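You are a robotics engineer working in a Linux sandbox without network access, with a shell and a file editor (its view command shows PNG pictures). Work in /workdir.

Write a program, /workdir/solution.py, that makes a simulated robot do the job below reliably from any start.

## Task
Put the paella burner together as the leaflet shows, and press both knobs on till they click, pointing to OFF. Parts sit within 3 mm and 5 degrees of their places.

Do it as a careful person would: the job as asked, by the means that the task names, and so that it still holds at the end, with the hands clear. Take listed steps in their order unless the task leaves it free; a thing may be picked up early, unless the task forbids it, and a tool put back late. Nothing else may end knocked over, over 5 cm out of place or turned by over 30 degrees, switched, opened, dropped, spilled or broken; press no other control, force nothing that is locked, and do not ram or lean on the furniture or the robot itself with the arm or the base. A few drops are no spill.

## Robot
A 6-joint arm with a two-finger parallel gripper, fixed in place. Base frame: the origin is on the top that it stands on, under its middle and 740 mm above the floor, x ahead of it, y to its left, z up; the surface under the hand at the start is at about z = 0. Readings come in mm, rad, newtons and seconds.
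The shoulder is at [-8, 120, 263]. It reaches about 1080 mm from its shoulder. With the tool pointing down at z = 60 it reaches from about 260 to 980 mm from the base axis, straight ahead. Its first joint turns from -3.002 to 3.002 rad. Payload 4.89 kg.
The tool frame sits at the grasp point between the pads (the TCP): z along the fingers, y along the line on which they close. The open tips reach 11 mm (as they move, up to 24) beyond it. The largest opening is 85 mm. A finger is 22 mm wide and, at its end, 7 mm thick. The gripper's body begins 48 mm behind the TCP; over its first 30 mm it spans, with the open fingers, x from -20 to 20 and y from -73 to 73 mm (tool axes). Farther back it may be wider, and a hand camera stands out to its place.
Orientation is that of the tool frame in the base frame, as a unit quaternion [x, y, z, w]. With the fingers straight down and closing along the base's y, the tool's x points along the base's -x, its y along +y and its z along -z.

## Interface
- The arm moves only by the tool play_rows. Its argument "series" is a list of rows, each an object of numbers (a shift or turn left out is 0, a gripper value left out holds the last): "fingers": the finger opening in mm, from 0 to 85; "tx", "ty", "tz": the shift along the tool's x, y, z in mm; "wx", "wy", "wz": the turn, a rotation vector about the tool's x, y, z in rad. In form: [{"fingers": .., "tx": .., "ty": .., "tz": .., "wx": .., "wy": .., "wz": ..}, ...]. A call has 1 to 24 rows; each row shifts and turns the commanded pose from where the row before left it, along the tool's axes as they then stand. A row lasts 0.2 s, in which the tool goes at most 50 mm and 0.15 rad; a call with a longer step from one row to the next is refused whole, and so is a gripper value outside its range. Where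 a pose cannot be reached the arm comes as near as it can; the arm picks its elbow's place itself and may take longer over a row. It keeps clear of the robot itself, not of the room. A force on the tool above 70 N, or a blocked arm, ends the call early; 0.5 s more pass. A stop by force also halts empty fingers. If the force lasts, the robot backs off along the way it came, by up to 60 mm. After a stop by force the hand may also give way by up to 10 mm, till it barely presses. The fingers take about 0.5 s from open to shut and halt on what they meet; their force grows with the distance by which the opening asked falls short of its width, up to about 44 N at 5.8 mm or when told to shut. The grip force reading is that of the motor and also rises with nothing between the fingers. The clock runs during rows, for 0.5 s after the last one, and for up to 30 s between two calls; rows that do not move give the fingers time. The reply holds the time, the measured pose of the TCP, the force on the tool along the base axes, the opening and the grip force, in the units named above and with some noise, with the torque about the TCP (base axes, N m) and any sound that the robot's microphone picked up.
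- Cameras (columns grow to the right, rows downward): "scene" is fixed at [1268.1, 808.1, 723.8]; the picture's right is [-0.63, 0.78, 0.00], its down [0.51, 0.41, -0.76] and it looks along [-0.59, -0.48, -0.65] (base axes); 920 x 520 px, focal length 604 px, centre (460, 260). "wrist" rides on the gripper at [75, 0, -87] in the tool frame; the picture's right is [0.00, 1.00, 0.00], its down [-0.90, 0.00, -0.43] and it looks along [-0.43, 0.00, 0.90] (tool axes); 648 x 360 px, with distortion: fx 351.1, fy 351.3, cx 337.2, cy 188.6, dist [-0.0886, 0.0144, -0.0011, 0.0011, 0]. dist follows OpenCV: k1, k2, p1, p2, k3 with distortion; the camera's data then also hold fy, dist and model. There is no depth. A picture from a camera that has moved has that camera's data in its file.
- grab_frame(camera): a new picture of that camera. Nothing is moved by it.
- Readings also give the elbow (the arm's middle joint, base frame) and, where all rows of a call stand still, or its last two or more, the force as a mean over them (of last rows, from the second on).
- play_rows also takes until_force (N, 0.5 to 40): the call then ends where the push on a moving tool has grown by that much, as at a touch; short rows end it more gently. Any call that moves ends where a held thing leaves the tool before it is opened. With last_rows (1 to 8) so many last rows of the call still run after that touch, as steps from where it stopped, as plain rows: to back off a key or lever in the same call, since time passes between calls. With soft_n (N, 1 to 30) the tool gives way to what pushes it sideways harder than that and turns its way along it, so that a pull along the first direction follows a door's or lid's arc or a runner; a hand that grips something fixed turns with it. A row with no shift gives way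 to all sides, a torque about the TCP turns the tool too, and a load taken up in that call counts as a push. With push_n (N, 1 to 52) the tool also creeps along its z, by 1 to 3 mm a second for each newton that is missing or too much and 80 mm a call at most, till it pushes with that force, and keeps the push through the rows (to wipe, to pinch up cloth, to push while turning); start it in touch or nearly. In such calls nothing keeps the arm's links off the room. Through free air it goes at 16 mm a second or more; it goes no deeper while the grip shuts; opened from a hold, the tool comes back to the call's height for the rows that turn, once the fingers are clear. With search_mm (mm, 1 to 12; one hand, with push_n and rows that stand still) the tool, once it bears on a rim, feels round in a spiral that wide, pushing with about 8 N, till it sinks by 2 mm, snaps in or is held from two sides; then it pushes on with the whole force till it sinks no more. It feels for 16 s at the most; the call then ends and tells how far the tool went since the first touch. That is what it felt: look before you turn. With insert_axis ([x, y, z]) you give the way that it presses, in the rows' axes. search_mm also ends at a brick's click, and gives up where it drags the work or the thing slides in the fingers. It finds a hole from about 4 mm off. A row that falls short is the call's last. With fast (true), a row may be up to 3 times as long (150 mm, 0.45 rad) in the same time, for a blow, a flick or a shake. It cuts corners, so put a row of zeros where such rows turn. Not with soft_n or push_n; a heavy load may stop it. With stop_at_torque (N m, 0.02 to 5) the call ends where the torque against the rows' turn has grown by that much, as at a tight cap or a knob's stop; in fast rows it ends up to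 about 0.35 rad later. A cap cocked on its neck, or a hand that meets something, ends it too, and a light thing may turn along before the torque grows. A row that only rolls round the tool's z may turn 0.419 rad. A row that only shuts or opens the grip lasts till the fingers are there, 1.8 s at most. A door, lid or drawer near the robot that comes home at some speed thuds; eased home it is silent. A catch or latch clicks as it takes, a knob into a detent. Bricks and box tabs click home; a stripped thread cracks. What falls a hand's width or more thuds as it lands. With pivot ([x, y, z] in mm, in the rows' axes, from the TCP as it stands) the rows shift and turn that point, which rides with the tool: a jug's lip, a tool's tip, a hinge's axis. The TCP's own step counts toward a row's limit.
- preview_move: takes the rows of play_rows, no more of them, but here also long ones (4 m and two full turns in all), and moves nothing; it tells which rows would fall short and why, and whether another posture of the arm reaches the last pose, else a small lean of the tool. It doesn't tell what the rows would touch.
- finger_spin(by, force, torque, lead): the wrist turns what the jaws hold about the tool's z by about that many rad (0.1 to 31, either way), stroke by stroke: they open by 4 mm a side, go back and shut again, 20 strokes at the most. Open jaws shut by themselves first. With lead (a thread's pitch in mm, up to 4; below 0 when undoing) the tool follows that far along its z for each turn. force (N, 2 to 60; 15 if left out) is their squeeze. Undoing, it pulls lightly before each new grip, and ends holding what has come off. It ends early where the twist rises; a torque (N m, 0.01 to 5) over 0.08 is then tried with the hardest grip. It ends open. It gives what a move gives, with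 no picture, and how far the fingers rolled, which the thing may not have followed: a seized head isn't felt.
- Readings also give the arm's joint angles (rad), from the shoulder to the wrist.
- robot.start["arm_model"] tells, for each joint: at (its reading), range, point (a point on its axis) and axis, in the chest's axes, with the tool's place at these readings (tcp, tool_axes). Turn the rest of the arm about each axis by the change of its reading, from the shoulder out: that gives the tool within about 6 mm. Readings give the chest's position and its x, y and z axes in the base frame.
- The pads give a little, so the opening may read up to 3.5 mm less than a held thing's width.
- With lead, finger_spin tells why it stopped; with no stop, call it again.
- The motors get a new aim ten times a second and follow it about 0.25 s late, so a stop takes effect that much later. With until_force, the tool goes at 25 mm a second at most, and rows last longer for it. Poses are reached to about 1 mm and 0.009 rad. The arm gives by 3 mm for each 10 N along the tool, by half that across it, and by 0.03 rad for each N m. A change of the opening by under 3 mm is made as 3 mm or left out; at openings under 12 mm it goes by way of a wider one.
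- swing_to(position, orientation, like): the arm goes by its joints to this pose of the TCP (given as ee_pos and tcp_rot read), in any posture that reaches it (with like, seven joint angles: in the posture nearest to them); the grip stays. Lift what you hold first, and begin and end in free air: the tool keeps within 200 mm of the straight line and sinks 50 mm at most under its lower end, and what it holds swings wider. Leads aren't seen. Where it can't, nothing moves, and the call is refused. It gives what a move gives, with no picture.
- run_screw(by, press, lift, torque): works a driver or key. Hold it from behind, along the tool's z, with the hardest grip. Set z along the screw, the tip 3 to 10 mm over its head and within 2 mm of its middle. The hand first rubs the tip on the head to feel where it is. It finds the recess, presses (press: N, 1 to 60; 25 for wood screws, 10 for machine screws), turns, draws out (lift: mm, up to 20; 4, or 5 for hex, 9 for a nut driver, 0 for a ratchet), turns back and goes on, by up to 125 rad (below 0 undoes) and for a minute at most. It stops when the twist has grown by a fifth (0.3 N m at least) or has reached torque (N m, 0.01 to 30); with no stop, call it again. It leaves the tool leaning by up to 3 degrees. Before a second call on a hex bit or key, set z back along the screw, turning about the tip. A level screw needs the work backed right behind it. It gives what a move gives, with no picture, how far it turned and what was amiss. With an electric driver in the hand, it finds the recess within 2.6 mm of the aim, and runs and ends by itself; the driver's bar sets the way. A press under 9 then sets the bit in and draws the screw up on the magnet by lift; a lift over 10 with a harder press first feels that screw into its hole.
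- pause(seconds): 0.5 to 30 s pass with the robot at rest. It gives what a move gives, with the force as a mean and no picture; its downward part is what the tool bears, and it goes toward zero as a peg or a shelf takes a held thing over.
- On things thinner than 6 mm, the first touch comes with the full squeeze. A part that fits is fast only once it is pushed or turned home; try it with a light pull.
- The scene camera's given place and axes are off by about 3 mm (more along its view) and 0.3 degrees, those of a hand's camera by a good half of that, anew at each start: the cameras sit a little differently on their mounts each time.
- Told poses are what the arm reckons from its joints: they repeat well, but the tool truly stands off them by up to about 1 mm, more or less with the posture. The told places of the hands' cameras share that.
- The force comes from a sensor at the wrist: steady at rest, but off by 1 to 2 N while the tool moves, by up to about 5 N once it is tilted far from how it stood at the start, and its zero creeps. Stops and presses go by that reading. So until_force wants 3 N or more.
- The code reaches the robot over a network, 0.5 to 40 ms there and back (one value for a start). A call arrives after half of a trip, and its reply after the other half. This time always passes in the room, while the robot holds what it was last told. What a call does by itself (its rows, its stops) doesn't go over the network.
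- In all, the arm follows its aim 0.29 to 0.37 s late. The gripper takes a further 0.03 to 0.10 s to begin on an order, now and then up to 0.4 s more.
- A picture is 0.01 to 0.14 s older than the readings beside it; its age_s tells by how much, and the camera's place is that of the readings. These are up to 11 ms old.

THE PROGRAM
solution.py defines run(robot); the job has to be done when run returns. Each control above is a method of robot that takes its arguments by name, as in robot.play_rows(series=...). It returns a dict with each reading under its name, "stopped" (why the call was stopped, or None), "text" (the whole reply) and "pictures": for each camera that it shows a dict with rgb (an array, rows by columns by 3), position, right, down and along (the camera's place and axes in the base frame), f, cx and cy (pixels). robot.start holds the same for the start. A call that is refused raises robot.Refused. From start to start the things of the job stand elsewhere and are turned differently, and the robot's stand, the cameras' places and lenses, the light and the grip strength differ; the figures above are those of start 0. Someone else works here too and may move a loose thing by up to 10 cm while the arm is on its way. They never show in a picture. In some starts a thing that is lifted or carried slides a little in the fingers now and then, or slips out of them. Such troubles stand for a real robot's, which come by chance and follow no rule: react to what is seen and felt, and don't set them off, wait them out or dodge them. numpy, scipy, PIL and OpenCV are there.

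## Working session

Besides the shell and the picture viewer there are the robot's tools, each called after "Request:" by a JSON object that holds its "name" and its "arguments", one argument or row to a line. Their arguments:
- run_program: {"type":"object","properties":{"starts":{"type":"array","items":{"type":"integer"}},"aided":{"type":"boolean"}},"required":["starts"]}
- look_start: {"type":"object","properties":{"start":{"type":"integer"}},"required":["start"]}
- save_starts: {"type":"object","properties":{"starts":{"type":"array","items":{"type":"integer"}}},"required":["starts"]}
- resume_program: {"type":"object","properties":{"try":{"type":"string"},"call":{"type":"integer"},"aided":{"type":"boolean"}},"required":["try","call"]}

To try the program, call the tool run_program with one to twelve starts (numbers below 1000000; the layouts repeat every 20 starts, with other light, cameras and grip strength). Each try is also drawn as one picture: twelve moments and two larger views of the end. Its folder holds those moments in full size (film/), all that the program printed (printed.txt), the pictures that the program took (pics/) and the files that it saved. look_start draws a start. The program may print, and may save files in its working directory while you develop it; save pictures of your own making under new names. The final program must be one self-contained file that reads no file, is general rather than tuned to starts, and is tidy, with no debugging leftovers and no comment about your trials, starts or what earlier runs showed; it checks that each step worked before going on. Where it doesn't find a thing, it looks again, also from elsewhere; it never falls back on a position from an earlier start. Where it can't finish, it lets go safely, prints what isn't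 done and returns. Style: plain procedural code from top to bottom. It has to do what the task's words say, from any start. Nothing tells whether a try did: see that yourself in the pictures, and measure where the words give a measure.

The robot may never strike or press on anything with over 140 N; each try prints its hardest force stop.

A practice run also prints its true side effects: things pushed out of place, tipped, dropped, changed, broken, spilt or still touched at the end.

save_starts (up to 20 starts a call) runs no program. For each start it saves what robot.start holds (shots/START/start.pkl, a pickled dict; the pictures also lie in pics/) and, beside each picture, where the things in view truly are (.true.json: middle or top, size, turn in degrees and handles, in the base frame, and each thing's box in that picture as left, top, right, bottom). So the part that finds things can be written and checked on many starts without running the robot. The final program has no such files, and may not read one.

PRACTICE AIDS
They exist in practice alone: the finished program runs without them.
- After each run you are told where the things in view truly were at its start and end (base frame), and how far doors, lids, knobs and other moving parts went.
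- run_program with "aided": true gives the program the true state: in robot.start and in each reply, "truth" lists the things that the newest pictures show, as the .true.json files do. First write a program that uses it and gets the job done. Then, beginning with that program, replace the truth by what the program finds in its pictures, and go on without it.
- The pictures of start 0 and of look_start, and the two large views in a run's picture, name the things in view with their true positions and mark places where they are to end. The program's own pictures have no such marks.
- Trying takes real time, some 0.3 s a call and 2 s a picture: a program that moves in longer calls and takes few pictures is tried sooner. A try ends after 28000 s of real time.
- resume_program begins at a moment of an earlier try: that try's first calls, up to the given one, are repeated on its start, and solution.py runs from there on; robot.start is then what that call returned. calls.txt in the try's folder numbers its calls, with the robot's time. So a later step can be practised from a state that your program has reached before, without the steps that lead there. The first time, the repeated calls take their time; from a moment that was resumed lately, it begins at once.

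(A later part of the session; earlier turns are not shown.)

```bash
cd /workdir && sed -n 1,420p solution.py
```

```text
"""Assemble the paella burner: small ring, large ring, three pan supports, two knobs.

Parts are found by fitting solid models to the edges in calibrated pictures. Grips and
paths are checked against these models, parts are set in under force control, and each
step is confirmed by looking at the result. Units are mm, rad and N; poses are 4x4 matrices.
"""
from functools import lru_cache, partial

import cv2
import numpy as np
from scipy.ndimage import gaussian_filter1d
from scipy.spatial import ConvexHull, cKDTree
from scipy.spatial.transform import Rotation

# ---------------------------------------------------------------- geometry

X, Y, Z = np.eye(3)
DEG = np.pi / 180
norm = np.linalg.norm
inv = np.linalg.inv


def turn(vector):
    return Rotation.from_rotvec(vector).as_matrix()


def rotvec(matrix):
    return Rotation.from_matrix(matrix[:3, :3]).as_rotvec()


def pose(position=(0, 0, 0), rotation=np.eye(3)):
    T = np.eye(4)
    T[:3, :3], T[:3, 3] = rotation, position
    return T


def flat_pose(x, y, z, yaw):
    return pose((x, y, z), turn(Z * yaw))


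def apply(T, points):
    return np.asarray(points, float) @ T[:3, :3].T + T[:3, 3]


def raised(T, height):
    return pose(Z * height) @ T


def heading(vector):
    return np.arctan2(vector[1], vector[0])


def wrap(angle, period=2 * np.pi):
    return (angle + period / 2) % period - period / 2


def unit(vectors):
    return vectors / norm(vectors, axis=-1, keepdims=True)


def gap(A, B):
    """Distance and angle between two poses."""
    return norm(A[:3, 3] - B[:3, 3]), norm(rotvec(inv(A) @ B))


def blend(A, B, share):
    return pose(A[:3, 3] + share * (B[:3, 3] - A[:3, 3]), A[:3, :3] @ turn(share * rotvec(inv(A) @ B)))


# ---------------------------------------------------------------- models: lists of convex solids

def box(x0, x1, y0, y1, z0, z1):
    return np.array([(x, y, z) for x in (x0, x1) for y in (y0, y1) for z in (z0, z1)], float)


def bevelled(x0, x1, y0, y1, z0, z1, c):
    return np.vstack([box(x0, x1, y0 + c, y1 - c, z0 + c, z1 - c), box(x0 + c, x1 - c, y0, y1, z0 + c, z1 - c),
                      box(x0 + c, x1 - c, y0 + c, y1 - c, z0, z1)])


def circle(radius, count, phase=0.0):
    angles = (np.arange(count) + phase) * 2 * np.pi / count
    return radius * np.c_[np.cos(angles), np.sin(angles), np.zeros(count)]


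def rod(start, end, radius, sides=20):
    start, end = np.array(start, float), np.array(end, float)
    rim = circle(radius * (1 + (np.pi / sides) ** 2 / 3), sides) @ np.linalg.svd([end - start])[2][[1, 2, 0]]
    return np.vstack([start + rim, end + rim])


def upright(x, y, z0, z1, radius):
    return rod((x, y, z0), (x, y, z1), radius)


def solid(paint, *corners):
    corners = np.vstack(corners)
    return {"paint": paint, "corners": corners, "planes": np.unique(ConvexHull(corners).equations.round(5), axis=0)}


def placed(solids, T):
    back = inv(T)
    return [{"paint": s["paint"], "corners": apply(T, s["corners"]), "planes": s["planes"] @ back} for s in solids]


def skin(solids, spacing):
    """Points all over the surface of some solids."""
    points = []
    for s in solids:
        for a, b, c in s["corners"][ConvexHull(s["corners"]).simplices]:
            n = int(max(norm(b - a), norm(c - a), norm(c - b)) / spacing) + 1
            i, j = np.triu_indices(n + 1)
            points.append(a + np.outer(i / n, b - a) + np.outer(1 - j / n, c - a))
    points = np.vstack(points)
    return points[np.unique(np.round(points / spacing), axis=0, return_index=True)[1]]


def frame_solids():
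    """Origin on the table under the hub, x towards the valve plate and its OFF marks."""
    solids = [solid("black", upright(0, 0, 34, 55, 14)), solid("white", box(176.5, 247.2, -55.5, 55.5, 65, 66)),
              solid("black", rod((200, -70, 44), (200, 64, 44), 9)), solid("dull", rod((200, 64, 44), (200, 97, 44), 5))]
    for k in range(3):
        spoke = [bevelled(140, 160, -10, 10, 4, 85, 0.4), upright(150, 0, 0, 5, 10.3), box(0, 150 if k else 195, -3, 3, 36, 53)]
        spoke += [upright(r, 0, 52, 67, 8) for r in (55, 110) if k]
        solids += placed([solid("black", c) for c in spoke], flat_pose(0, 0, 0, k * 120 * DEG))
    for x, y in (SPIGOT["small ring"], SPIGOT["large ring"]):
        solids += [solid("brass", upright(x, y, 40, 67, 12)), solid("black", rod((x, y, 46), (190, y, 46), 5.9)),
                   solid("brass", upright(200, y, 65, 68, 7)), solid("brass", upright(200, y, 66, 80, 3)),
                   solid("dull", box(189, 211, y - 9, y + 9, 33, 60))]
    return solids


def ring_solids(name, pieces=48):
    """Origin at the level of the legs' tips; the axes are those of the frame when the ring is on it."""
    radius = RADIUS[name]
    section = circle(9.75, 16)[:, [0, 2, 1]] + (radius * (1 + (np.pi / pieces) ** 2 / 3), 0, 30)
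    piece = [solid("red", section, section @ turn(Z * 2 * np.pi / pieces).T)]
    solids = [placed(piece, flat_pose(0, 0, 0, 2 * np.pi * k / pieces))[0] for k in range(pieces)]
    return solids + [solid("dull", upright(x, y, 0, 23, r)) for (x, y, _), r in zip(PEGS[name], (8, 4, 4))]


def support_solids():
    """Origin in the middle of the shoulder, the peg down, the arm along x."""
    return [solid("black", bevelled(-8, 8, -8, 8, 0, 33.85, 1.4)),
            solid("black", bevelled(-6.1, 6.1, -6.1, 6.1, -22, 2, 0.5), box(-4.5, 4.5, -4.5, 4.5, -24, -23)),
            solid("black", bevelled(0, 41, -4.05, 4.05, 17.9, 33.85, 1), bevelled(82, 84.8, -4.05, 4.05, 25.7, 33.85, 1))]


def knob_solids():
    """Origin in the middle of the underside, the pointer along x."""
    pointer = np.array([(1.8, -4.25, 24.2), (1.8, 4.25, 24.2), (14.9, 0, 24.2)])
    return [solid("black", rod((0, 0, 0), (0, 0, 6), 15.85, 32)), solid("black", bevelled(-15.2, 15.2, -6.3, 6.3, 3, 24.2, 1.1)),
            solid("white", pointer, pointer + 0.1 * Z)]


def leaflet_solids():
    """Origin in the middle of the lower edge, y towards the wall."""
    return [solid("white", box(-210, 210, 0, 3, 0, 4), box(-210, 210, 141, 144, 263, 267)),
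            solid("dull", box(-210, 210, 3, 193, 0, 3), box(-210, 210, 141, 144, 258, 262))]


def wall_solids():
    """In the table's axes: the wall behind it, and a shelf on its brackets at either end."""
    shelf = [box(695, 1000, 172, 360, 682, 900), box(770, 805, 210, 360, 660, 682), box(770, 805, 335, 360, 540, 682)]
    return [solid("dull", c) for c in [box(-1000, 1000, 355, 356, 0, 900)] + shelf + [c * (-1, 1, 1) for c in shelf]]


RADIUS = {"small ring": 55.0, "large ring": 110.0}
SPIGOT = {"small ring": (46.1, 30.0), "large ring": (105.8, -30.0)}
PEGS = {name: np.vstack([(*SPIGOT[name], 0), circle(RADIUS[name], 3)[1:]]) for name in RADIUS}
PEGS.update({"support": np.array([(0.0, 0, -24)]), "knob": np.zeros((1, 3))})
FLAME_HOLES = {"small ring": 23, "large ring": 46}
SOLIDS = {"frame": frame_solids(), "small ring": ring_solids("small ring"), "large ring": ring_solids("large ring"),
          "support": support_solids(), "knob": knob_solids(), "leaflet": leaflet_solids(),
          "holder": [solid("wood", box(-50, 50, -68, 68, 0, 30)), solid("wood", box(42, 50, -68, 68, 30, 54))]
          + [solid("hole", box(-36.7, -23.3, y - 6.7, y + 6.7, 29, 30.05)) for y in (-45, 0, 45)],
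          "rice box": [solid("dull", box(-62, 62, -38, 38, 0, 185))],
          "wall": wall_solids(),
          "stand": [solid("dull", box(-118, 152, -215, 143, 68, 101)), solid("dull", upright(0, 0, 0, 70, 105)),
                    solid("dull", upright(-88, -172, 100, 900, 36))]}
SPACING = {"leaflet": 12, "wall": 30, "stand": 10, "rice box": 10}
SKIN = {kind: skin(solids, SPACING.get(kind, 3)) for kind, solids in SOLIDS.items()}

# Where each kind of part belongs, in the frame's axes, and how deep it goes in.
SEATS = {"small ring": [pose((0, 0, 56))], "large ring": [pose((0, 0, 56))],
         "support": [flat_pose(*p[:2], 85, heading(-p)) for p in circle(150, 3)],
         "knob": [pose((200, y, 68)) for y in (-30, 30)]}
DEPTH = {"small ring": 11.0, "large ring": 11.0, "support": 24.0, "knob": 12.0}
TABLE_TOP = -0.5


def fingertip(opening):
    """How far the fingertips reach beyond the TCP."""
    return 10.5 + 0.93 * (np.sqrt(57.15 ** 2 - (opening / 2 - 4.9) ** 2) - 43.04)


def finger_solids(opening, swell=0.0):
    tip, face, s = fingertip(opening), opening / 2, swell
    finger = [solid("hand", box(-11 - s, 11 + s, face - s, face + 7 + s, tip - 38, tip + s)),
              solid("hand", box(-9 - s, 9 + s, face + 1, face + 13 + s, tip - 45, tip - 6 + s)),
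              solid("hand", box(-15 - s, 15 + s, face + 1 - s, face + 28 + s, tip - 52, tip - 38 + s),
                    box(-20, 20, 5, 64 + opening / 8.5 + s, -96, -62))]
    return finger + placed(finger, flat_pose(0, 0, 0, np.pi))


HAND_BODY = [solid("hand", c) for c in (box(-17, 17, -46, 46, -105, -48), rod((0, 0, -295), (0, 0, -103), 40, 10),
                                        box(-54, -30, -16, 16, -123, -85), box(63, 99, -16, 16, -120, -85),
                                        box(38, 70, -8, 8, -128, -104))]
CAMERA = pose((75, 0, -86.5), np.array([Y, unit(np.array([-0.9025, 0, -0.4307])), unit(np.array([-0.4307, 0, 0.9025]))]).T)

# ---------------------------------------------------------------- the arm

SHOULDER = np.array([60.0, 0.0, 263.0])
UPPER_ARM, FOREARM, WRIST_OFFSET, WRIST_LINK, HAND_LENGTH = 425.0, 392.2, 134.0, 100.0, 242.0
JOINT_MIN = np.array([-2.9, -1.6, 0.25, -1.1, 0.3, -2.98])
JOINT_MAX = np.array([2.9, 1.9, 2.78, 4.7, 2.84, 2.98])


def arm_at(q):
    """Tool pose and the line through the arm's joints, from the base out."""
    out, side = turn(Z * q[0]).T[:2]
    elbow = SHOULDER + UPPER_ARM * (np.sin(q[1]) * out + np.cos(q[1]) * Z)
    wrist = elbow + FOREARM * (np.sin(q[1] + q[2]) * out + np.cos(q[1] + q[2]) * Z)
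    pitch = q[1] + q[2] - q[3]
    link = np.cos(pitch) * out - np.sin(pitch) * Z
    z = np.cos(q[4]) * side - np.sin(q[4]) * (np.sin(pitch) * out + np.cos(pitch) * Z)
    x = -np.cos(q[5]) * link - np.sin(q[5]) * np.cross(z, link)
    hand = wrist + WRIST_OFFSET * side + WRIST_LINK * link
    line = [SHOULDER - 160 * Z, SHOULDER, SHOULDER + 138 * side, elbow + 138 * side, elbow, wrist,
            wrist + WRIST_OFFSET * side, hand]
    return pose(hand + HAND_LENGTH * z, np.c_[x, np.cross(z, x), z]), np.array(line)


def arm_solids(q):
    line = arm_at(q)[1]
    return [solid("hand", rod(a - 40 * unit(b - a), b + 40 * unit(b - a), radius, 8))
            for a, b, radius in zip(line, line[1:], (80, 70, 65, 65, 50, 50, 50))]


def joints_for(T):
    """Elbow-up joint angles for a tool pose, or None where it is out of reach."""
    x, z = T[:3, 0], T[:3, 2]
    hand = T[:3, 3] - HAND_LENGTH * z - SHOULDER
    if norm(hand[:2]) < WRIST_OFFSET + 40:
        return None
    base = wrap(heading(hand) - np.arcsin(WRIST_OFFSET / norm(hand[:2])))
    out, side = turn(Z * base).T[:2]
    pitch = np.arctan2(-z @ out, -z[2])
    link = np.cos(pitch) * out - np.sin(pitch) * Z
    a, b = (hand - WRIST_LINK * link) @ out, (hand - WRIST_LINK * link)[2]
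    elbow = np.arccos(np.clip((a * a + b * b - UPPER_ARM ** 2 - FOREARM ** 2) / (2 * UPPER_ARM * FOREARM), -1, 1))
    lift = np.arctan2(a, b) - np.arctan2(FOREARM * np.sin(elbow), UPPER_ARM + FOREARM * np.cos(elbow))
    q = np.array([base, lift, elbow, wrap(lift + elbow - pitch - 1.8) + 1.8, np.arccos(np.clip(z @ side, -1, 1)),
                  np.arctan2(-x @ np.cross(z, link), -x @ link)])
    return q if (q > JOINT_MIN - 0.06).all() and (q < JOINT_MAX + 0.06).all() else None


# ---------------------------------------------------------------- pictures

PAINTS = {"table": (180, 130, 70), "black": (40, 35, 35), "white": (200, 200, 200), "brass": (160, 110, 0),
          "red": (150, 35, 30), "wood": (150, 105, 55), "hole": (40, 35, 35), "dull": (np.nan,) * 3, "hand": (np.nan,) * 3}


def make_view(picture, hidden_by=()):
    """A picture with its camera's pose and lens, and the solids of the hand that stand in front of it."""
    axes = Rotation.from_matrix(np.c_[picture["right"], picture["down"], picture["along"]]).as_matrix()
    lens = np.array([[picture["f"], 0, picture["cx"]], [0, picture.get("fy", picture["f"]), picture["cy"]], [0, 0, 1]])
    return {"rgb": picture["rgb"], "T": pose(picture["position"], axes), "lens": lens,
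            "dist": np.array(picture.get("dist", np.zeros(5)), float), "hand": list(hidden_by), "maps": {}}


def project(view, points):
    p = apply(inv(view["T"]), points)
    x, y = np.clip(np.moveaxis(p[..., :2] / np.maximum(p[..., 2:], 1), -1, 0), -1.6, 1.6)
    k1, k2, p1, p2, k3 = view["dist"]
    r = x * x + y * y
    scale = 1 + r * (k1 + r * (k2 + r * k3))
    bent = np.stack([x * scale + 2 * p1 * x * y + p2 * (r + 2 * x * x), y * scale + p1 * (r + 2 * y * y) + 2 * p2 * x * y], -1)
    return np.where(p[..., 2:] > 1, bent * np.diag(view["lens"])[:2] + view["lens"][:2, 2], -1e3)


def rays(view, pixels):
    flat = cv2.undistortPoints(pixels.reshape(-1, 1, 2), view["lens"], view["dist"])[:, 0]
    return unit(np.c_[flat, np.ones(len(flat))] @ view["T"][:3, :3].T)


def in_picture(view, pixels, margin=4):
    return ((pixels > margin) & (pixels < np.array(view["rgb"].shape[1::-1]) - 1 - margin)).all(-1)


def sample(image, pixels, method=cv2.INTER_LINEAR):
    return cv2.remap(image, pixels.astype(np.float32), None, method)


def first_hit(solids, origin, directions):
    """For each ray, the number of the first solid that it meets (-1 for none) and how far that is."""
    far, which = np.full(len(directions), np.inf), np.full(len(directions), -1)
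    for k, s in enumerate(solids):
        middle = s["corners"].mean(0)
        near = np.flatnonzero(norm(middle - origin) ** 2 - (directions @ (middle - origin)) ** 2
                              < ((s["corners"] - middle) ** 2).sum(1).max())
        if len(near):
            slope = directions[near] @ s["planes"][:, :3].T + 1e-12
            t = -(s["planes"] @ np.r_[origin, 1]) / slope
            enter, leave = np.where(slope < 0, t, 0).max(1), np.where(slope > 0, t, np.inf).min(1)
            hit = (enter < leave) & (enter < far[near])
            far[near[hit]], which[near[hit]] = enter[hit], k
    return which, far


def in_sight(view, points, solids, slack=1.0):
    offset = points - view["T"][:3, 3]
    far = first_hit(solids + view["hand"], view["T"][:3, 3], unit(offset))[1]
    return (far > norm(offset, axis=1) - slack) & in_picture(view, project(view, points))


def uncovered(view, solids):
    """A picture that is 1 where neither the hand nor one of the solids is seen."""
    mask = np.ones(view["rgb"].shape[:2], np.float32)
    for s in list(solids) + view["hand"]:
        corners = s["corners"]
        points = np.vstack([a + np.linspace(0, 1, 9)[:, None, None] * (corners - a) for a in corners[::1 + len(corners) // 9]])
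        local = apply(inv(view["T"]), points.reshape(-1, 3))
        ahead = (np.abs(local[:, :2]) < 1.55 * local[:, 2:]).all(1)
        if ahead.sum() > 2:
            pixels = project(view, points.reshape(-1, 3)[ahead])
            cv2.fillConvexPoly(mask, cv2.convexHull(pixels.round().astype(np.int32)), 0)
    return cv2.erode(mask, np.ones((3, 3)))


def ramp(value, low, high):
    return np.clip((value - low) / (high - low), 0, 1)


def colour_maps(view):
    """How much each pixel looks like each material (-1 to 1), judged against the wood in the same picture."""
    if not view["maps"]:
        rgb = cv2.GaussianBlur(view["rgb"].astype(np.float32), (0, 0), 0.7)
        level = np.log(rgb + 8)
        redness, warmth, light = level[..., 0] - level[..., 1], level[..., 0] - level[..., 2], rgb[..., 0]
        wood = (warmth > 0.5) & (redness > 0.1) & (redness < 0.5) & (light > 50)
        usual = [np.median(m[wood]) for m in (redness, warmth, light)] if wood.sum() > 2000 else (0.28, 0.82, 140)
        redness, warmth = redness - usual[0], warmth - usual[1]
        span = 2 * int(np.clip(22 * view["lens"][0, 0] / view["T"][2, 3], 7, 70)) + 1
        around = cv2.morphologyEx(light, cv2.MORPH_CLOSE, np.ones((span, span)))
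        shade = light / np.clip(around, 0.6 * usual[2], 1.25 * usual[2])
        grey, lit = ramp(warmth, -0.25, -0.42), ramp(light / usual[2], 0.4, 0.6)
        red = ramp(redness, 0.25, 0.5) * ramp(light, 20, 40)
        maps = {"red": red, "white": grey * lit, "brass": ramp(warmth, 0.5, 1.1) * lit * (1 - red),
                "wood": (1 - grey) * ramp(np.abs(redness), 0.25, 0.15) * ramp(light / usual[2], 0.3, 0.45),
                "dark": ramp(shade - 0.2 * grey, 0.68, 0.48) * (1 - red),
                "edge": ramp(np.hypot(*np.gradient(cv2.GaussianBlur(level[..., 0], (0, 0), 1))), 0.015, 0.06),
                "dim": ramp(light / np.maximum(cv2.medianBlur(view["rgb"][..., 0].copy(), 151), 1), 1.0, 0.7)}
        view["maps"] = {name: (2 * m - 1).astype(np.float32) for name, m in maps.items()}
    return view["maps"]


# ---------------------------------------------------------------- coarse search

def marks(material, weight, points):
    """Template entries: the material is expected at these points, or not if the weight is negative."""
    return [(material, weight / len(points), p) for p in np.array(points, float)]


def grid(xs, ys, zs):
    return np.array([(x, y, z) for x in xs for y in ys for z in zs], float)


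def search(views, templates, area, cell, yaws, known=(), count=1, apart=30):
    """The best (score, template number, pose) of templates that stand somewhere in an area of the table."""
    reach = int(max(norm(p[:2]) for template in templates for _, _, p in template) / cell) + 2
    low = np.min(area, 0)[:2]
    nx, ny = ((np.max(area, 0)[:2] - low) / cell).astype(int) + 1
    floor = np.stack(np.meshgrid(low[0] + cell * np.arange(-reach, nx + reach), low[1] + cell * np.arange(-reach, ny + reach), 0.0), -1)[:, :, 0]
    masks = [uncovered(view, [s for s in known if s["paint"] not in ("wood", "hole")]) for view in views]
    layers = {}
    for material, z in {(m, 6 * round(p[2] / 6)) for template in templates for m, _, p in template}:
        total, weight = 0, 0
        for view, mask in zip(views, masks):
            pixels = project(view, floor + z * Z)
            total, weight = total + sample(colour_maps(view)[material] * mask, pixels), weight + sample(mask, pixels)
        layers[material, z] = cv2.GaussianBlur(total / np.maximum(weight, 1), (0, 0), 0.6)
    inside = cv2.fillConvexPoly(np.zeros((ny, nx), np.uint8), cv2.convexHull(((area[:, :2] - low) / cell).astype(np.int32)), 1)
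    found = []
    for number, template in enumerate(templates):
        best, best_yaw = np.full((ny, nx), -9, np.float32), np.zeros((ny, nx))
        for yaw in yaws:
            score = np.zeros((ny, nx), np.float32)
            shifts = np.round(np.array([p for _, _, p in template]) @ turn(Z * yaw).T / cell).astype(int) + reach
            for (material, weight, p), (i, j, _) in zip(template, shifts):
                cv2.scaleAdd(layers[material, 6 * round(p[2] / 6)][j:j + ny, i:i + nx], weight, score, score)
            best_yaw[score > best] = yaw
            best = np.maximum(best, score)
        best[inside == 0] = -9
        for _ in range(count):
            j, i = np.unravel_index(best.argmax(), best.shape)
            found.append((float(best[j, i]), number, flat_pose(low[0] + cell * i, low[1] + cell * j, 0, best_yaw[j, i])))
            cv2.circle(best, (int(i), int(j)), int(apart / cell), -9, -1)
    return sorted(found, key=lambda f: -f[0])


def every(degrees, span=360):
    return np.arange(0, span, degrees) * DEG


def around(point, reach):
    return circle(reach, 12) + (*point[:2], 0)


def border(x, y, z, step):
    """Points along a rectangle with half sides x and y."""
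    return np.vstack([grid(np.arange(-x, x + 1, step), (-y, y), [z]), grid((-x, x), np.arange(-y, y + 1, step), [z])])


# ---------------------------------------------------------------- fitting a model to edges

def outline(solids, others, view, step):
    """Points of the solids' contours that should show as edges, with their colour channel and polarity."""
    to_camera, points, along, owner = inv(view["T"]), [], [], []
    for k, s in enumerate(solids):
```

```bash
cd /workdir && sed -n 420,800p solution.py
```

```text
    for k, s in enumerate(solids):
        local = apply(to_camera, s["corners"])
        if s["paint"] in ("dull", "wood") or local[:, 2].min() < 30:
            continue
        flat = local[:, :2] / local[:, 2:] * view["lens"][0, 0]
        a = cv2.convexHull(flat.astype(np.float32), returnPoints=False)[:, 0]
        b = np.roll(a, -1)
        ends = np.r_[0, np.cumsum(norm(flat[b] - flat[a], axis=1))]
        run = np.arange(step / 2, ends[-1], step)
        j = np.searchsorted(ends, run) - 1
        edge = s["corners"][b[j]] - s["corners"][a[j]]
        points.append(s["corners"][a[j]] + edge * ((run - ends[j]) / np.diff(ends)[j])[:, None])
        along.append(unit(edge))
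        owner.append(np.full(len(j), k))
    if not points:
        return None
    points, along, owner = map(np.concatenate, (points, along, owner))
    pixels = project(view, points)
    keep = in_picture(view, pixels)
    if keep.sum() < 5:
        return None
    points, along, owner, pixels = points[keep], along[keep], owner[keep], pixels[keep]
    normal = unit(project(view, points + 0.1 * along) - pixels)[:, ::-1] * (1, -1)
    scene = solids + others + view["hand"]
    colours = np.array([PAINTS[s["paint"]] for s in scene] + [PAINTS["table"]], float)
    probes = np.vstack([pixels + shift * normal for shift in (-2, -0.3, 0.5, 2.5)])
    deep, inner, outer, far = first_hit(scene, view["T"][:3, 3], rays(view, probes))[0].reshape(4, -1)
    contrast = np.nan_to_num(colours[outer] - colours[owner])
    channel = np.abs(contrast).argmax(1)
    contrast = contrast[np.arange(len(owner)), channel]
    keep = ((inner == owner) & (colours[deep] == colours[owner]).all(1) & (colours[far] == colours[outer]).all(1)
            & (np.abs(contrast) > 65))
    return [a[keep] for a in (points, pixels, normal, channel, np.sign(contrast))] if keep.sum() >= 5 else None


def edge_offsets(view, pixels, normal, channel, sign, reach):
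    """How far along each normal the picture's edge lies, and whether there is one."""
    steps = np.arange(-reach - 1.5, reach + 1.51, 0.5)
    line, rgb = pixels[:, None] + steps[:, None] * normal[:, None], view["rgb"].astype(np.float32)
    profile = sum(sample(rgb, line + side * normal[:, None, ::-1] * (1, -1), cv2.INTER_CUBIC) for side in (-1, 0, 1)) / 3
    rows = np.arange(len(pixels))
    slope = gaussian_filter1d(profile[rows, :, channel], 1.3, axis=1, order=1, mode="nearest") * 2 * sign[:, None]
    j = (slope * np.exp(-0.5 * (steps / (reach + 1)) ** 2))[:, 3:-3].argmax(1) + 3
    j = j + (slope[rows, j + 1] > slope[rows, j]) - (slope[rows, j - 1] > slope[rows, j])
    before, peak, after = slope[rows, j - 1], slope[rows, j], slope[rows, j + 1]
    offset = steps[j] + 0.25 * (before - after) / np.minimum(before - 2 * peak + after, -1e-6)
    return offset, (peak > 5) & (peak >= before) & (peak >= after)


REACHES = (8, 6, 4, 3, 2, 1.5)
LOOSE = np.array([8, 8, 8, 0.15, 0.15, 0.15])
ON_TABLE = np.array([8, 8, 0.3, 0.001, 0.001, 0.15])


def fit(kind, T, views, others=(), sigma=LOOSE, axes=None, reaches=REACHES, calibrate=False):
    """Move a model until its contours lie on the edges in the views.

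    sigma tells how far it may shift and turn about the given axes (its own by default).
    Returns the pose, the share of the contour that is confirmed, and the camera's mounting error.
    """
    axes = T if axes is None else axes
    state = np.zeros(13)
    stiffness = 1 / np.r_[sigma, [3, 3, 8, 0.005, 0.005, 0.005] if calibrate else np.full(6, 1e-9), 0.3] ** 2
    result, mount, share = T, np.eye(4), 0.0
    for reach in reaches:
        solids, slopes, errors, expected = placed(SOLIDS[kind], result), [], [], 0
        for view in views:
            view = dict(view, T=view["T"] @ mount)
            contour = outline(solids, list(others), view, 2.5)
            if contour is None:
                continue
            points, pixels, normal, _, sign = contour
            offset, seen = edge_offsets(view, *contour[1:], reach)
            g = np.stack([((project(view, points + 0.05 * e) - pixels) * normal).sum(1) / 0.05 for e in (X, Y, Z)], 1)
            columns = [side * v @ A[:3, :3] for side, A in ((1, axes), (-1, view["T"])) for v in (g, np.cross(points - A[:3, 3], g))]
            slopes.append(np.column_stack(columns + [sign])[seen])
            errors.append((state[12] * sign - offset)[seen])
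            expected += len(points)
        if sum(map(len, errors)) < 15:
            return T, 0.0, mount
        slopes, errors, step = np.vstack(slopes), np.concatenate(errors), np.zeros(13)
        for _ in range(6):
            weights = 1 / (1 + ((errors + slopes @ step) / (0.22 * reach)) ** 2)
            step = -np.linalg.solve(slopes.T @ (weights[:, None] * slopes) + np.diag(stiffness),
                                    slopes.T @ (weights * errors) + stiffness * state)
        share = float((np.abs(errors + slopes @ step) < 0.8).sum() / expected)
        state += step
        result = axes @ pose(state[:3], turn(state[3:6])) @ inv(axes) @ T
        mount = pose(state[6:9], turn(state[9:12]))
    return result, share, mount


# ---------------------------------------------------------------- clearance

ROOMY = 25.0
BULKY = ("leaflet", "wall", "stand", "rice box")


def solids_of(job, without=()):
    """The solids that may hide something on the table."""
    things = [t for t in job["things"] if t["kind"] != "wall" and not any(t is w for w in without)]
    return [s for thing in things for s in placed(SOLIDS[thing["kind"]], thing["T"])]


def obstacles(job, without=None, margin=0.0):
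    """Surface points of what stands on the table, sorted along x, with a wider margin for what is coarsely known."""
    things = [t for t in job["things"] if t is not without]
    fine, bulky = (np.vstack([apply(t["T"], SKIN[t["kind"]]) for t in things if (t["kind"] in BULKY) == big]) for big in (False, True))
    points = np.vstack([np.c_[fine, np.full(len(fine), margin)], np.c_[bulky, np.full(len(bulky), 7.0)]])
    return {"points": points[points[:, 0].argsort()], "for arm": np.vstack([fine[::40], bulky[::3]]),
            "fine": cKDTree(fine), "bulky": cKDTree(bulky)}


def from_segment(points, a, b):
    offsets = points - a
    offsets -= np.clip(offsets @ (b - a) / ((b - a) @ (b - a)), 0, 1)[:, None] * (b - a)
    return np.sqrt(np.einsum("ij,ij->i", offsets, offsets).min())


@lru_cache(maxsize=None)
def hand_solids(opening):
    return finger_solids(opening) + HAND_BODY


def clearance(room, T, opening, load=None):
    """The least gap left by hand, arm and load (points in the tool's axes) at a tool pose; negative if out of reach."""
    q = joints_for(T)
    if q is None:
        return -100.0
    hand, line = hand_solids(round(opening)), arm_at(q)[1]
    corners = apply(T, np.vstack([s["corners"] for s in hand]))
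    gaps = [ROOMY, corners[:, 2].min() + 1, line[5:, 2].min() - 70, 400 * np.r_[q - JOINT_MIN, JOINT_MAX - q].min()]
    low, high = corners.min(0) - ROOMY, corners.max(0) + ROOMY
    near = room["points"][slice(*np.searchsorted(room["points"][:, 0], (low[0], high[0])))]
    near = near[(near[:, 1] > low[1]) & (near[:, 1] < high[1]) & (near[:, 2] > low[2])]
    if len(near):
        local = apply(inv(T), near[:, :3]).T
        gaps += [((s["planes"][:, :3] @ local + s["planes"][:, 3:]).max(0) - near[:, 3]).min() for s in hand]
    if load is not None:
        carried = apply(T, load)
        gaps += [room["fine"].query(carried, distance_upper_bound=ROOMY)[0].min() - 1,
                 room["bulky"].query(carried, distance_upper_bound=ROOMY)[0].min() - 7, carried[:, 2].min() + 6]
        corners = np.vstack([corners, carried])
    if min(gaps) > 0:
        gaps += [from_segment(corners, line[k], line[k + 1]) - radius for k, radius in ((0, 85), (1, 75), (2, 70), (4, 58))]
        gaps += [from_segment(room["for arm"], line[k], line[k + 1]) - radius for k, radius in ((2, 66), (3, 82), (4, 62), (5, 68), (6, 64))]
    return min(gaps)


def straight(A, B, step=25.0):
    distance, angle = gap(A, B)
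    count = int(max(distance / step, angle / (0.004 * step))) + 1
    return [blend(A, B, k / count) for k in range(1, count + 1)]


def ways_across(A, B):
    """Two ways on which the tool turns as it would by the joints: along the straight line, and along the joints' arc."""
    a, b = joints_for(A), joints_for(B)
    count = int(max(np.abs(b - a).max() / 0.12, gap(A, B)[0] / 30)) + 1
    shares = np.arange(1, count + 1) / count
    arc = [arm_at(a + (b - a) * share)[0] for share in shares]
    line = [pose(blend(A, B, share)[:3, 3], P[:3, :3]) for share, P in zip(shares, arc)]
    joints = [a] + [joints_for(P) for P in line]
    return [line, arc] if all(q is not None for q in joints) and np.abs(np.diff(joints, axis=0)).max() < 0.3 else [arc]


def way_up(room, T, height, opening, load):
    """Poses from T up to a height: straight up or, where that is barred, with a step aside first."""
    needed = np.clip(clearance(room, T, opening, load) - 1, -50, 6)
    for aside in np.vstack([np.zeros(3)] + [circle(30 * k, 8 * k) for k in (1, 2, 3, 4)]):
        low, high = pose(aside) @ T, pose(aside + Z * max(height - T[2, 3], 0)) @ T
        if clearance(room, high, opening, load) > 4:
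            way = straight(T, low, 12) + straight(low, high, 15)
            if all(clearance(room, P, opening, load) >= needed for P in way):
                return way
    return None


def free_way(room, A, B, opening, load):
    needed = np.clip(min(clearance(room, P, opening, load) for P in (A, B)) - 1, 3, 18)
    return next((way for way in ways_across(A, B) if all(clearance(room, P, opening, load) >= needed for P in way)), None)


def plan_way(room, start, goal, opening, load=None):
    """Free legs from start to goal, over the lowest height that leaves room; failing that, with a detour."""
    lower, ends = min(start[2, 3], goal[2, 3]), []
    for height in [max(lower, 125)] + [h for h in (150, 175, 210, 260, 320, 380, 440) if h > lower]:
        up, down = way_up(room, start, height, opening, load), way_up(room, goal, height, opening, load)
        if up and down:
            ends.append((up, down[-1], down[-2::-1] + [goal]))
            across = free_way(room, up[-1], down[-1], opening, load)
            if across:
                return [up, across, ends[-1][2]]
    chance = np.random.default_rng(0)
    for k in range(200 if ends else 0):
        up, above, down = ends[k % len(ends)]
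        arc = ways_across(up[-1], above)[-1]
        via = pose(chance.normal(0, 60 + k, 3)) @ arc[chance.integers(len(arc))]
        first = via[2, 3] < 520 and clearance(room, via, opening, load) > 18 and free_way(room, up[-1], via, opening, load)
        second = first and free_way(room, via, above, opening, load)
        if second:
            return [up, first, second, down]
    return None


# ---------------------------------------------------------------- moving

def note(job, reply):
    """Take in the readings of a reply. A held part goes along with the tool, unless the fingers have lost it."""
    job["tool"] = pose(reply["ee_pos"], Rotation.from_quat(reply["tcp_rot"]).as_matrix())
    job["joints"] = np.delete(reply["joint angles"], 2)
    job["opening"] = reply["grip_width"]
    job["snaps"] += "snap" in str(reply.get("heard"))
    part = job["held"]
    if part is not None:
        part["T"] = job["tool"] @ part["in hand"]
        if job["opening"] < 4 or "left the tool" in str(reply.get("stopped")):
            job["held"] = None
    return reply


def rest(job, seconds=0.5):
    """Wait, and return the mean force on the tool."""
    return np.array(note(job, job["robot"].pause(seconds=seconds))["mean force"])


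def paced(poses, pace):
    """Resample a path into rows of at most pace mm that start and end gently."""
    lengths = [max(d / pace, a / min(0.0045 * pace, 0.14), 1e-6) for d, a in map(gap, poses, poses[1:])]
    ends = np.r_[0, np.cumsum(lengths)]
    count = int(ends[-1]) + 1
    speeds = np.r_[0.35, 0.7, np.ones(count - 2), 0.65, 0.3] if count > 2 else np.array([0.4, 1, 0.6] if count > 1 else [1.0])
    reached = np.cumsum(speeds) / speeds.sum() * ends[-1]
    legs = np.minimum(np.searchsorted(ends, reached), len(lengths)) - 1
    return [blend(poses[k], poses[k + 1], (s - ends[k]) / lengths[k]) for k, s in zip(legs, reached)]


def play(job, rows, **options):
    """Play some rows. The aim, from which the next rows start, is the measured pose after a stop."""
    stopped = note(job, job["robot"].play_rows(series=rows, **options))["stopped"]
    if stopped:
        job["aim"] = job["tool"]
    return stopped


def follow(job, legs, pace=45.0, **options):
    """Move along some lists of poses. Returns whether the move ran to its end."""
    poses = [job["aim"]]
    for leg in legs:
        if max(gap(poses[-1], P)[0] + 100 * gap(poses[-1], P)[1] for P in leg) > 0.05:
            poses += paced([poses[-1]] + leg, pace)
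    steps = [inv(A) @ B for A, B in zip(poses, poses[1:])]
    rows = [dict(zip(("tx", "ty", "tz", "wx", "wy", "wz"), map(float, np.r_[S[:3, 3], rotvec(S)]))) for S in steps]
    for first in range(0, len(rows), 24):
        job["aim"] = poses[min(first + 24, len(rows))]
        if play(job, rows[first:first + 24], **options):
            return False
        if gap(job["aim"], job["tool"])[0] > 30:
            rest(job)
            job["aim"] = job["tool"]
            return False
    return True


def glide(job, goal, pace=20.0, **options):
    return follow(job, [[goal]], pace, **options)


def set_fingers(job, opening):
    play(job, [{"fingers": float(opening)}])
    rest(job)


def load_of(job):
    held = job["held"]
    return None if held is None else apply(held["in hand"], SKIN[held["kind"]][::3])


def travel(job, goal):
    """Go to a pose through free air. Returns whether the hand got there."""
    load = load_of(job)
    way = plan_way(obstacles(job, job["held"]), job["aim"], goal, job["opening"], load)
    return way is not None and follow(job, way, 45 if load is None else 32)


# ---------------------------------------------------------------- looking

def look(job):
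    """A picture from the hand's camera, taken at rest. The aim is drawn towards where the tool has settled."""
    rest(job)
    distance, angle = gap(job["aim"], job["tool"])
    job["aim"] = blend(job["aim"], job["tool"], np.clip(max(distance / 2, angle / 0.02), 0.35, 1))
    picture = job["robot"].grab_frame(camera="wrist")["pictures"]["wrist"]
    view = make_view(picture, placed(finger_solids(job["opening"], 1.2), job["tool"]) + arm_solids(job["joints"])[:4])
    return dict(view, T=view["T"] @ job["mount"])


def look_from_afar(job):
    picture = job["robot"].grab_frame(camera="scene")["pictures"]["scene"]
    view = make_view(picture, placed(hand_solids(round(job["opening"])), job["tool"]) + arm_solids(job["joints"]))
    return dict(view, T=view["T"] @ job["scene mount"])


def vantage(target, distance, bearing, slant):
    """The tool pose that shows a target above the fingers, along a line that is slant off the vertical."""
    axes = turn(Z * bearing) @ turn(-Y * (slant - 17 * DEG)) @ np.diag([-1.0, 1, -1])
    return pose(target - axes @ apply(CAMERA, distance * unit(np.array([0, -0.15, 1]))), axes)


def go_to_view(job, target, distance, slant, earlier=(), bearings=()):
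    """Bring the camera to about this distance and slant from a target, on another side than in the earlier views."""
    room, options = obstacles(job, job["held"]), []
    for stretch in (1, 1.25, 1.6, 0.8):
        for lean in (0, -12, 12, 24, -24):
            for way in every(20):
                T = vantage(target, distance * stretch, way, slant + lean * DEG)
                q = joints_for(T)
                if q is not None and T[2, 3] > 100:
                    sight = unit(apply(T, CAMERA[:3, 3]) - target)
                    alike = sum(max(0, 0.55 - norm(sight - unit(v["T"][:3, 3] - target))) for v in earlier)
                    off = min((abs(wrap(way - bearing)) for bearing in bearings), default=0)
                    options.append((3 * abs(stretch - 1) + abs(lean) / 20 + 6 * alike + 1.5 * off + 0.2 * norm(q - job["joints"]), T, q))
    barred = []
    for _, T, q in sorted(options, key=lambda o: o[0]):
        if len(barred) < 6 and all(norm(q[:3] - b[:3]) > 0.2 for b in barred) and clearance(room, T, job["opening"], load_of(job)) > 18:
            if travel(job, T):
                if job["held"] is None and job["opening"] < 75 and clearance(room, T, 85) > 8:
                    set_fingers(job, 85)
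                return True
            barred.append(q)
    return False


def look_at(job, target, distance, slant, earlier=(), bearings=()):
    """A list with one view of a target, or an empty one if the hand cannot get there."""
    return [look(job)] if go_to_view(job, target, distance, slant, earlier, bearings) else []


# ---------------------------------------------------------------- what things look like

def frame_template():
    spokes = [turn(Z * k * 120 * DEG).T for k in range(3)]
    return (marks("dark", 0.45, np.vstack([grid(range(15, 140, 15), [0], [48]) @ s for s in spokes]))
            + marks("dark", 0.15, np.vstack([grid([150], [0], (24, 72)) @ s for s in spokes]))
            + marks("dark", -0.15, np.vstack([grid(range(40, 140, 20), (-28, 28), [48]) @ s for s in spokes[1:]]))
            + marks("white", 0.25, grid((184, 212, 240), (-47, -15, 15, 47), [66])))


def leaflet_template():
    face = np.vstack([grid(range(-200, 201, 40), [3], [6]), [(x, 0.537 * z, z) for x in (-202, 202) for z in (30, 60, 120, 180, 240)]])
    return (marks("white", 0.5, face) + marks("wood", 0.3, grid(range(-200, 201, 40), [-10], [0]))
            + marks("wood", 0.2, grid((-222, 222), (-6, 2), [0])))


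def holder_template():
    edges = np.vstack([grid([-50], range(-60, 61, 10), [30]), grid(range(-40, 41, 10), (-68, 68), [30]), grid((42, 50), range(-60, 61, 20), [54])])
    return (marks("dark", 0.25, grid((-33, -27), (-48, -42, -3, 3, 42, 48), [30]))
            + marks("dark", -0.1, grid((-43, -30, -17), (-60, -22, 22, 60), [30]))
            + marks("wood", 0.1, grid((0, 25), (-60, -22, 22, 60), [30])) + marks("edge", 0.3, edges)
            + marks("dim", 0.15, border(48, 66, 12, 12)) + marks("dim", -0.1, border(66, 84, 0, 12)))


def ring_template(name, T):
    radius = RADIUS[name]
    beside = np.vstack([circle(radius - 17, 12), circle(radius + 17, 12)])
    return marks("red", 0.6, apply(T, circle(radius, 24) + 30 * Z)) + marks("red", -0.4, apply(T, beside + 30 * Z))


def dark_template(kind, T, core, white=()):
    """A black part in pose T: dark at its core, and not dark a little way outside its plan."""
    core, body = apply(T, core), apply(T, SKIN[kind])
    outside = (core[:, None] + np.vstack([circle(r, 8) for r in (10, 15, 20)])).reshape(-1, 3)
    away = cKDTree(body[:, :2]).query(outside[:, :2])[0]
    outside = outside[(away > 5) & (away < 11)]
    outside = outside[np.unique(np.round(outside[:, :2] / 11), axis=0, return_index=True)[1]]
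    spot = 0.2 if len(white) else 0
    return (marks("dark", 0.55 - spot / 2, core) + marks("dark", spot / 2 - 0.45, outside)
            + (marks("white", spot, apply(T, white)) if spot else []))


def support_template(T):
```

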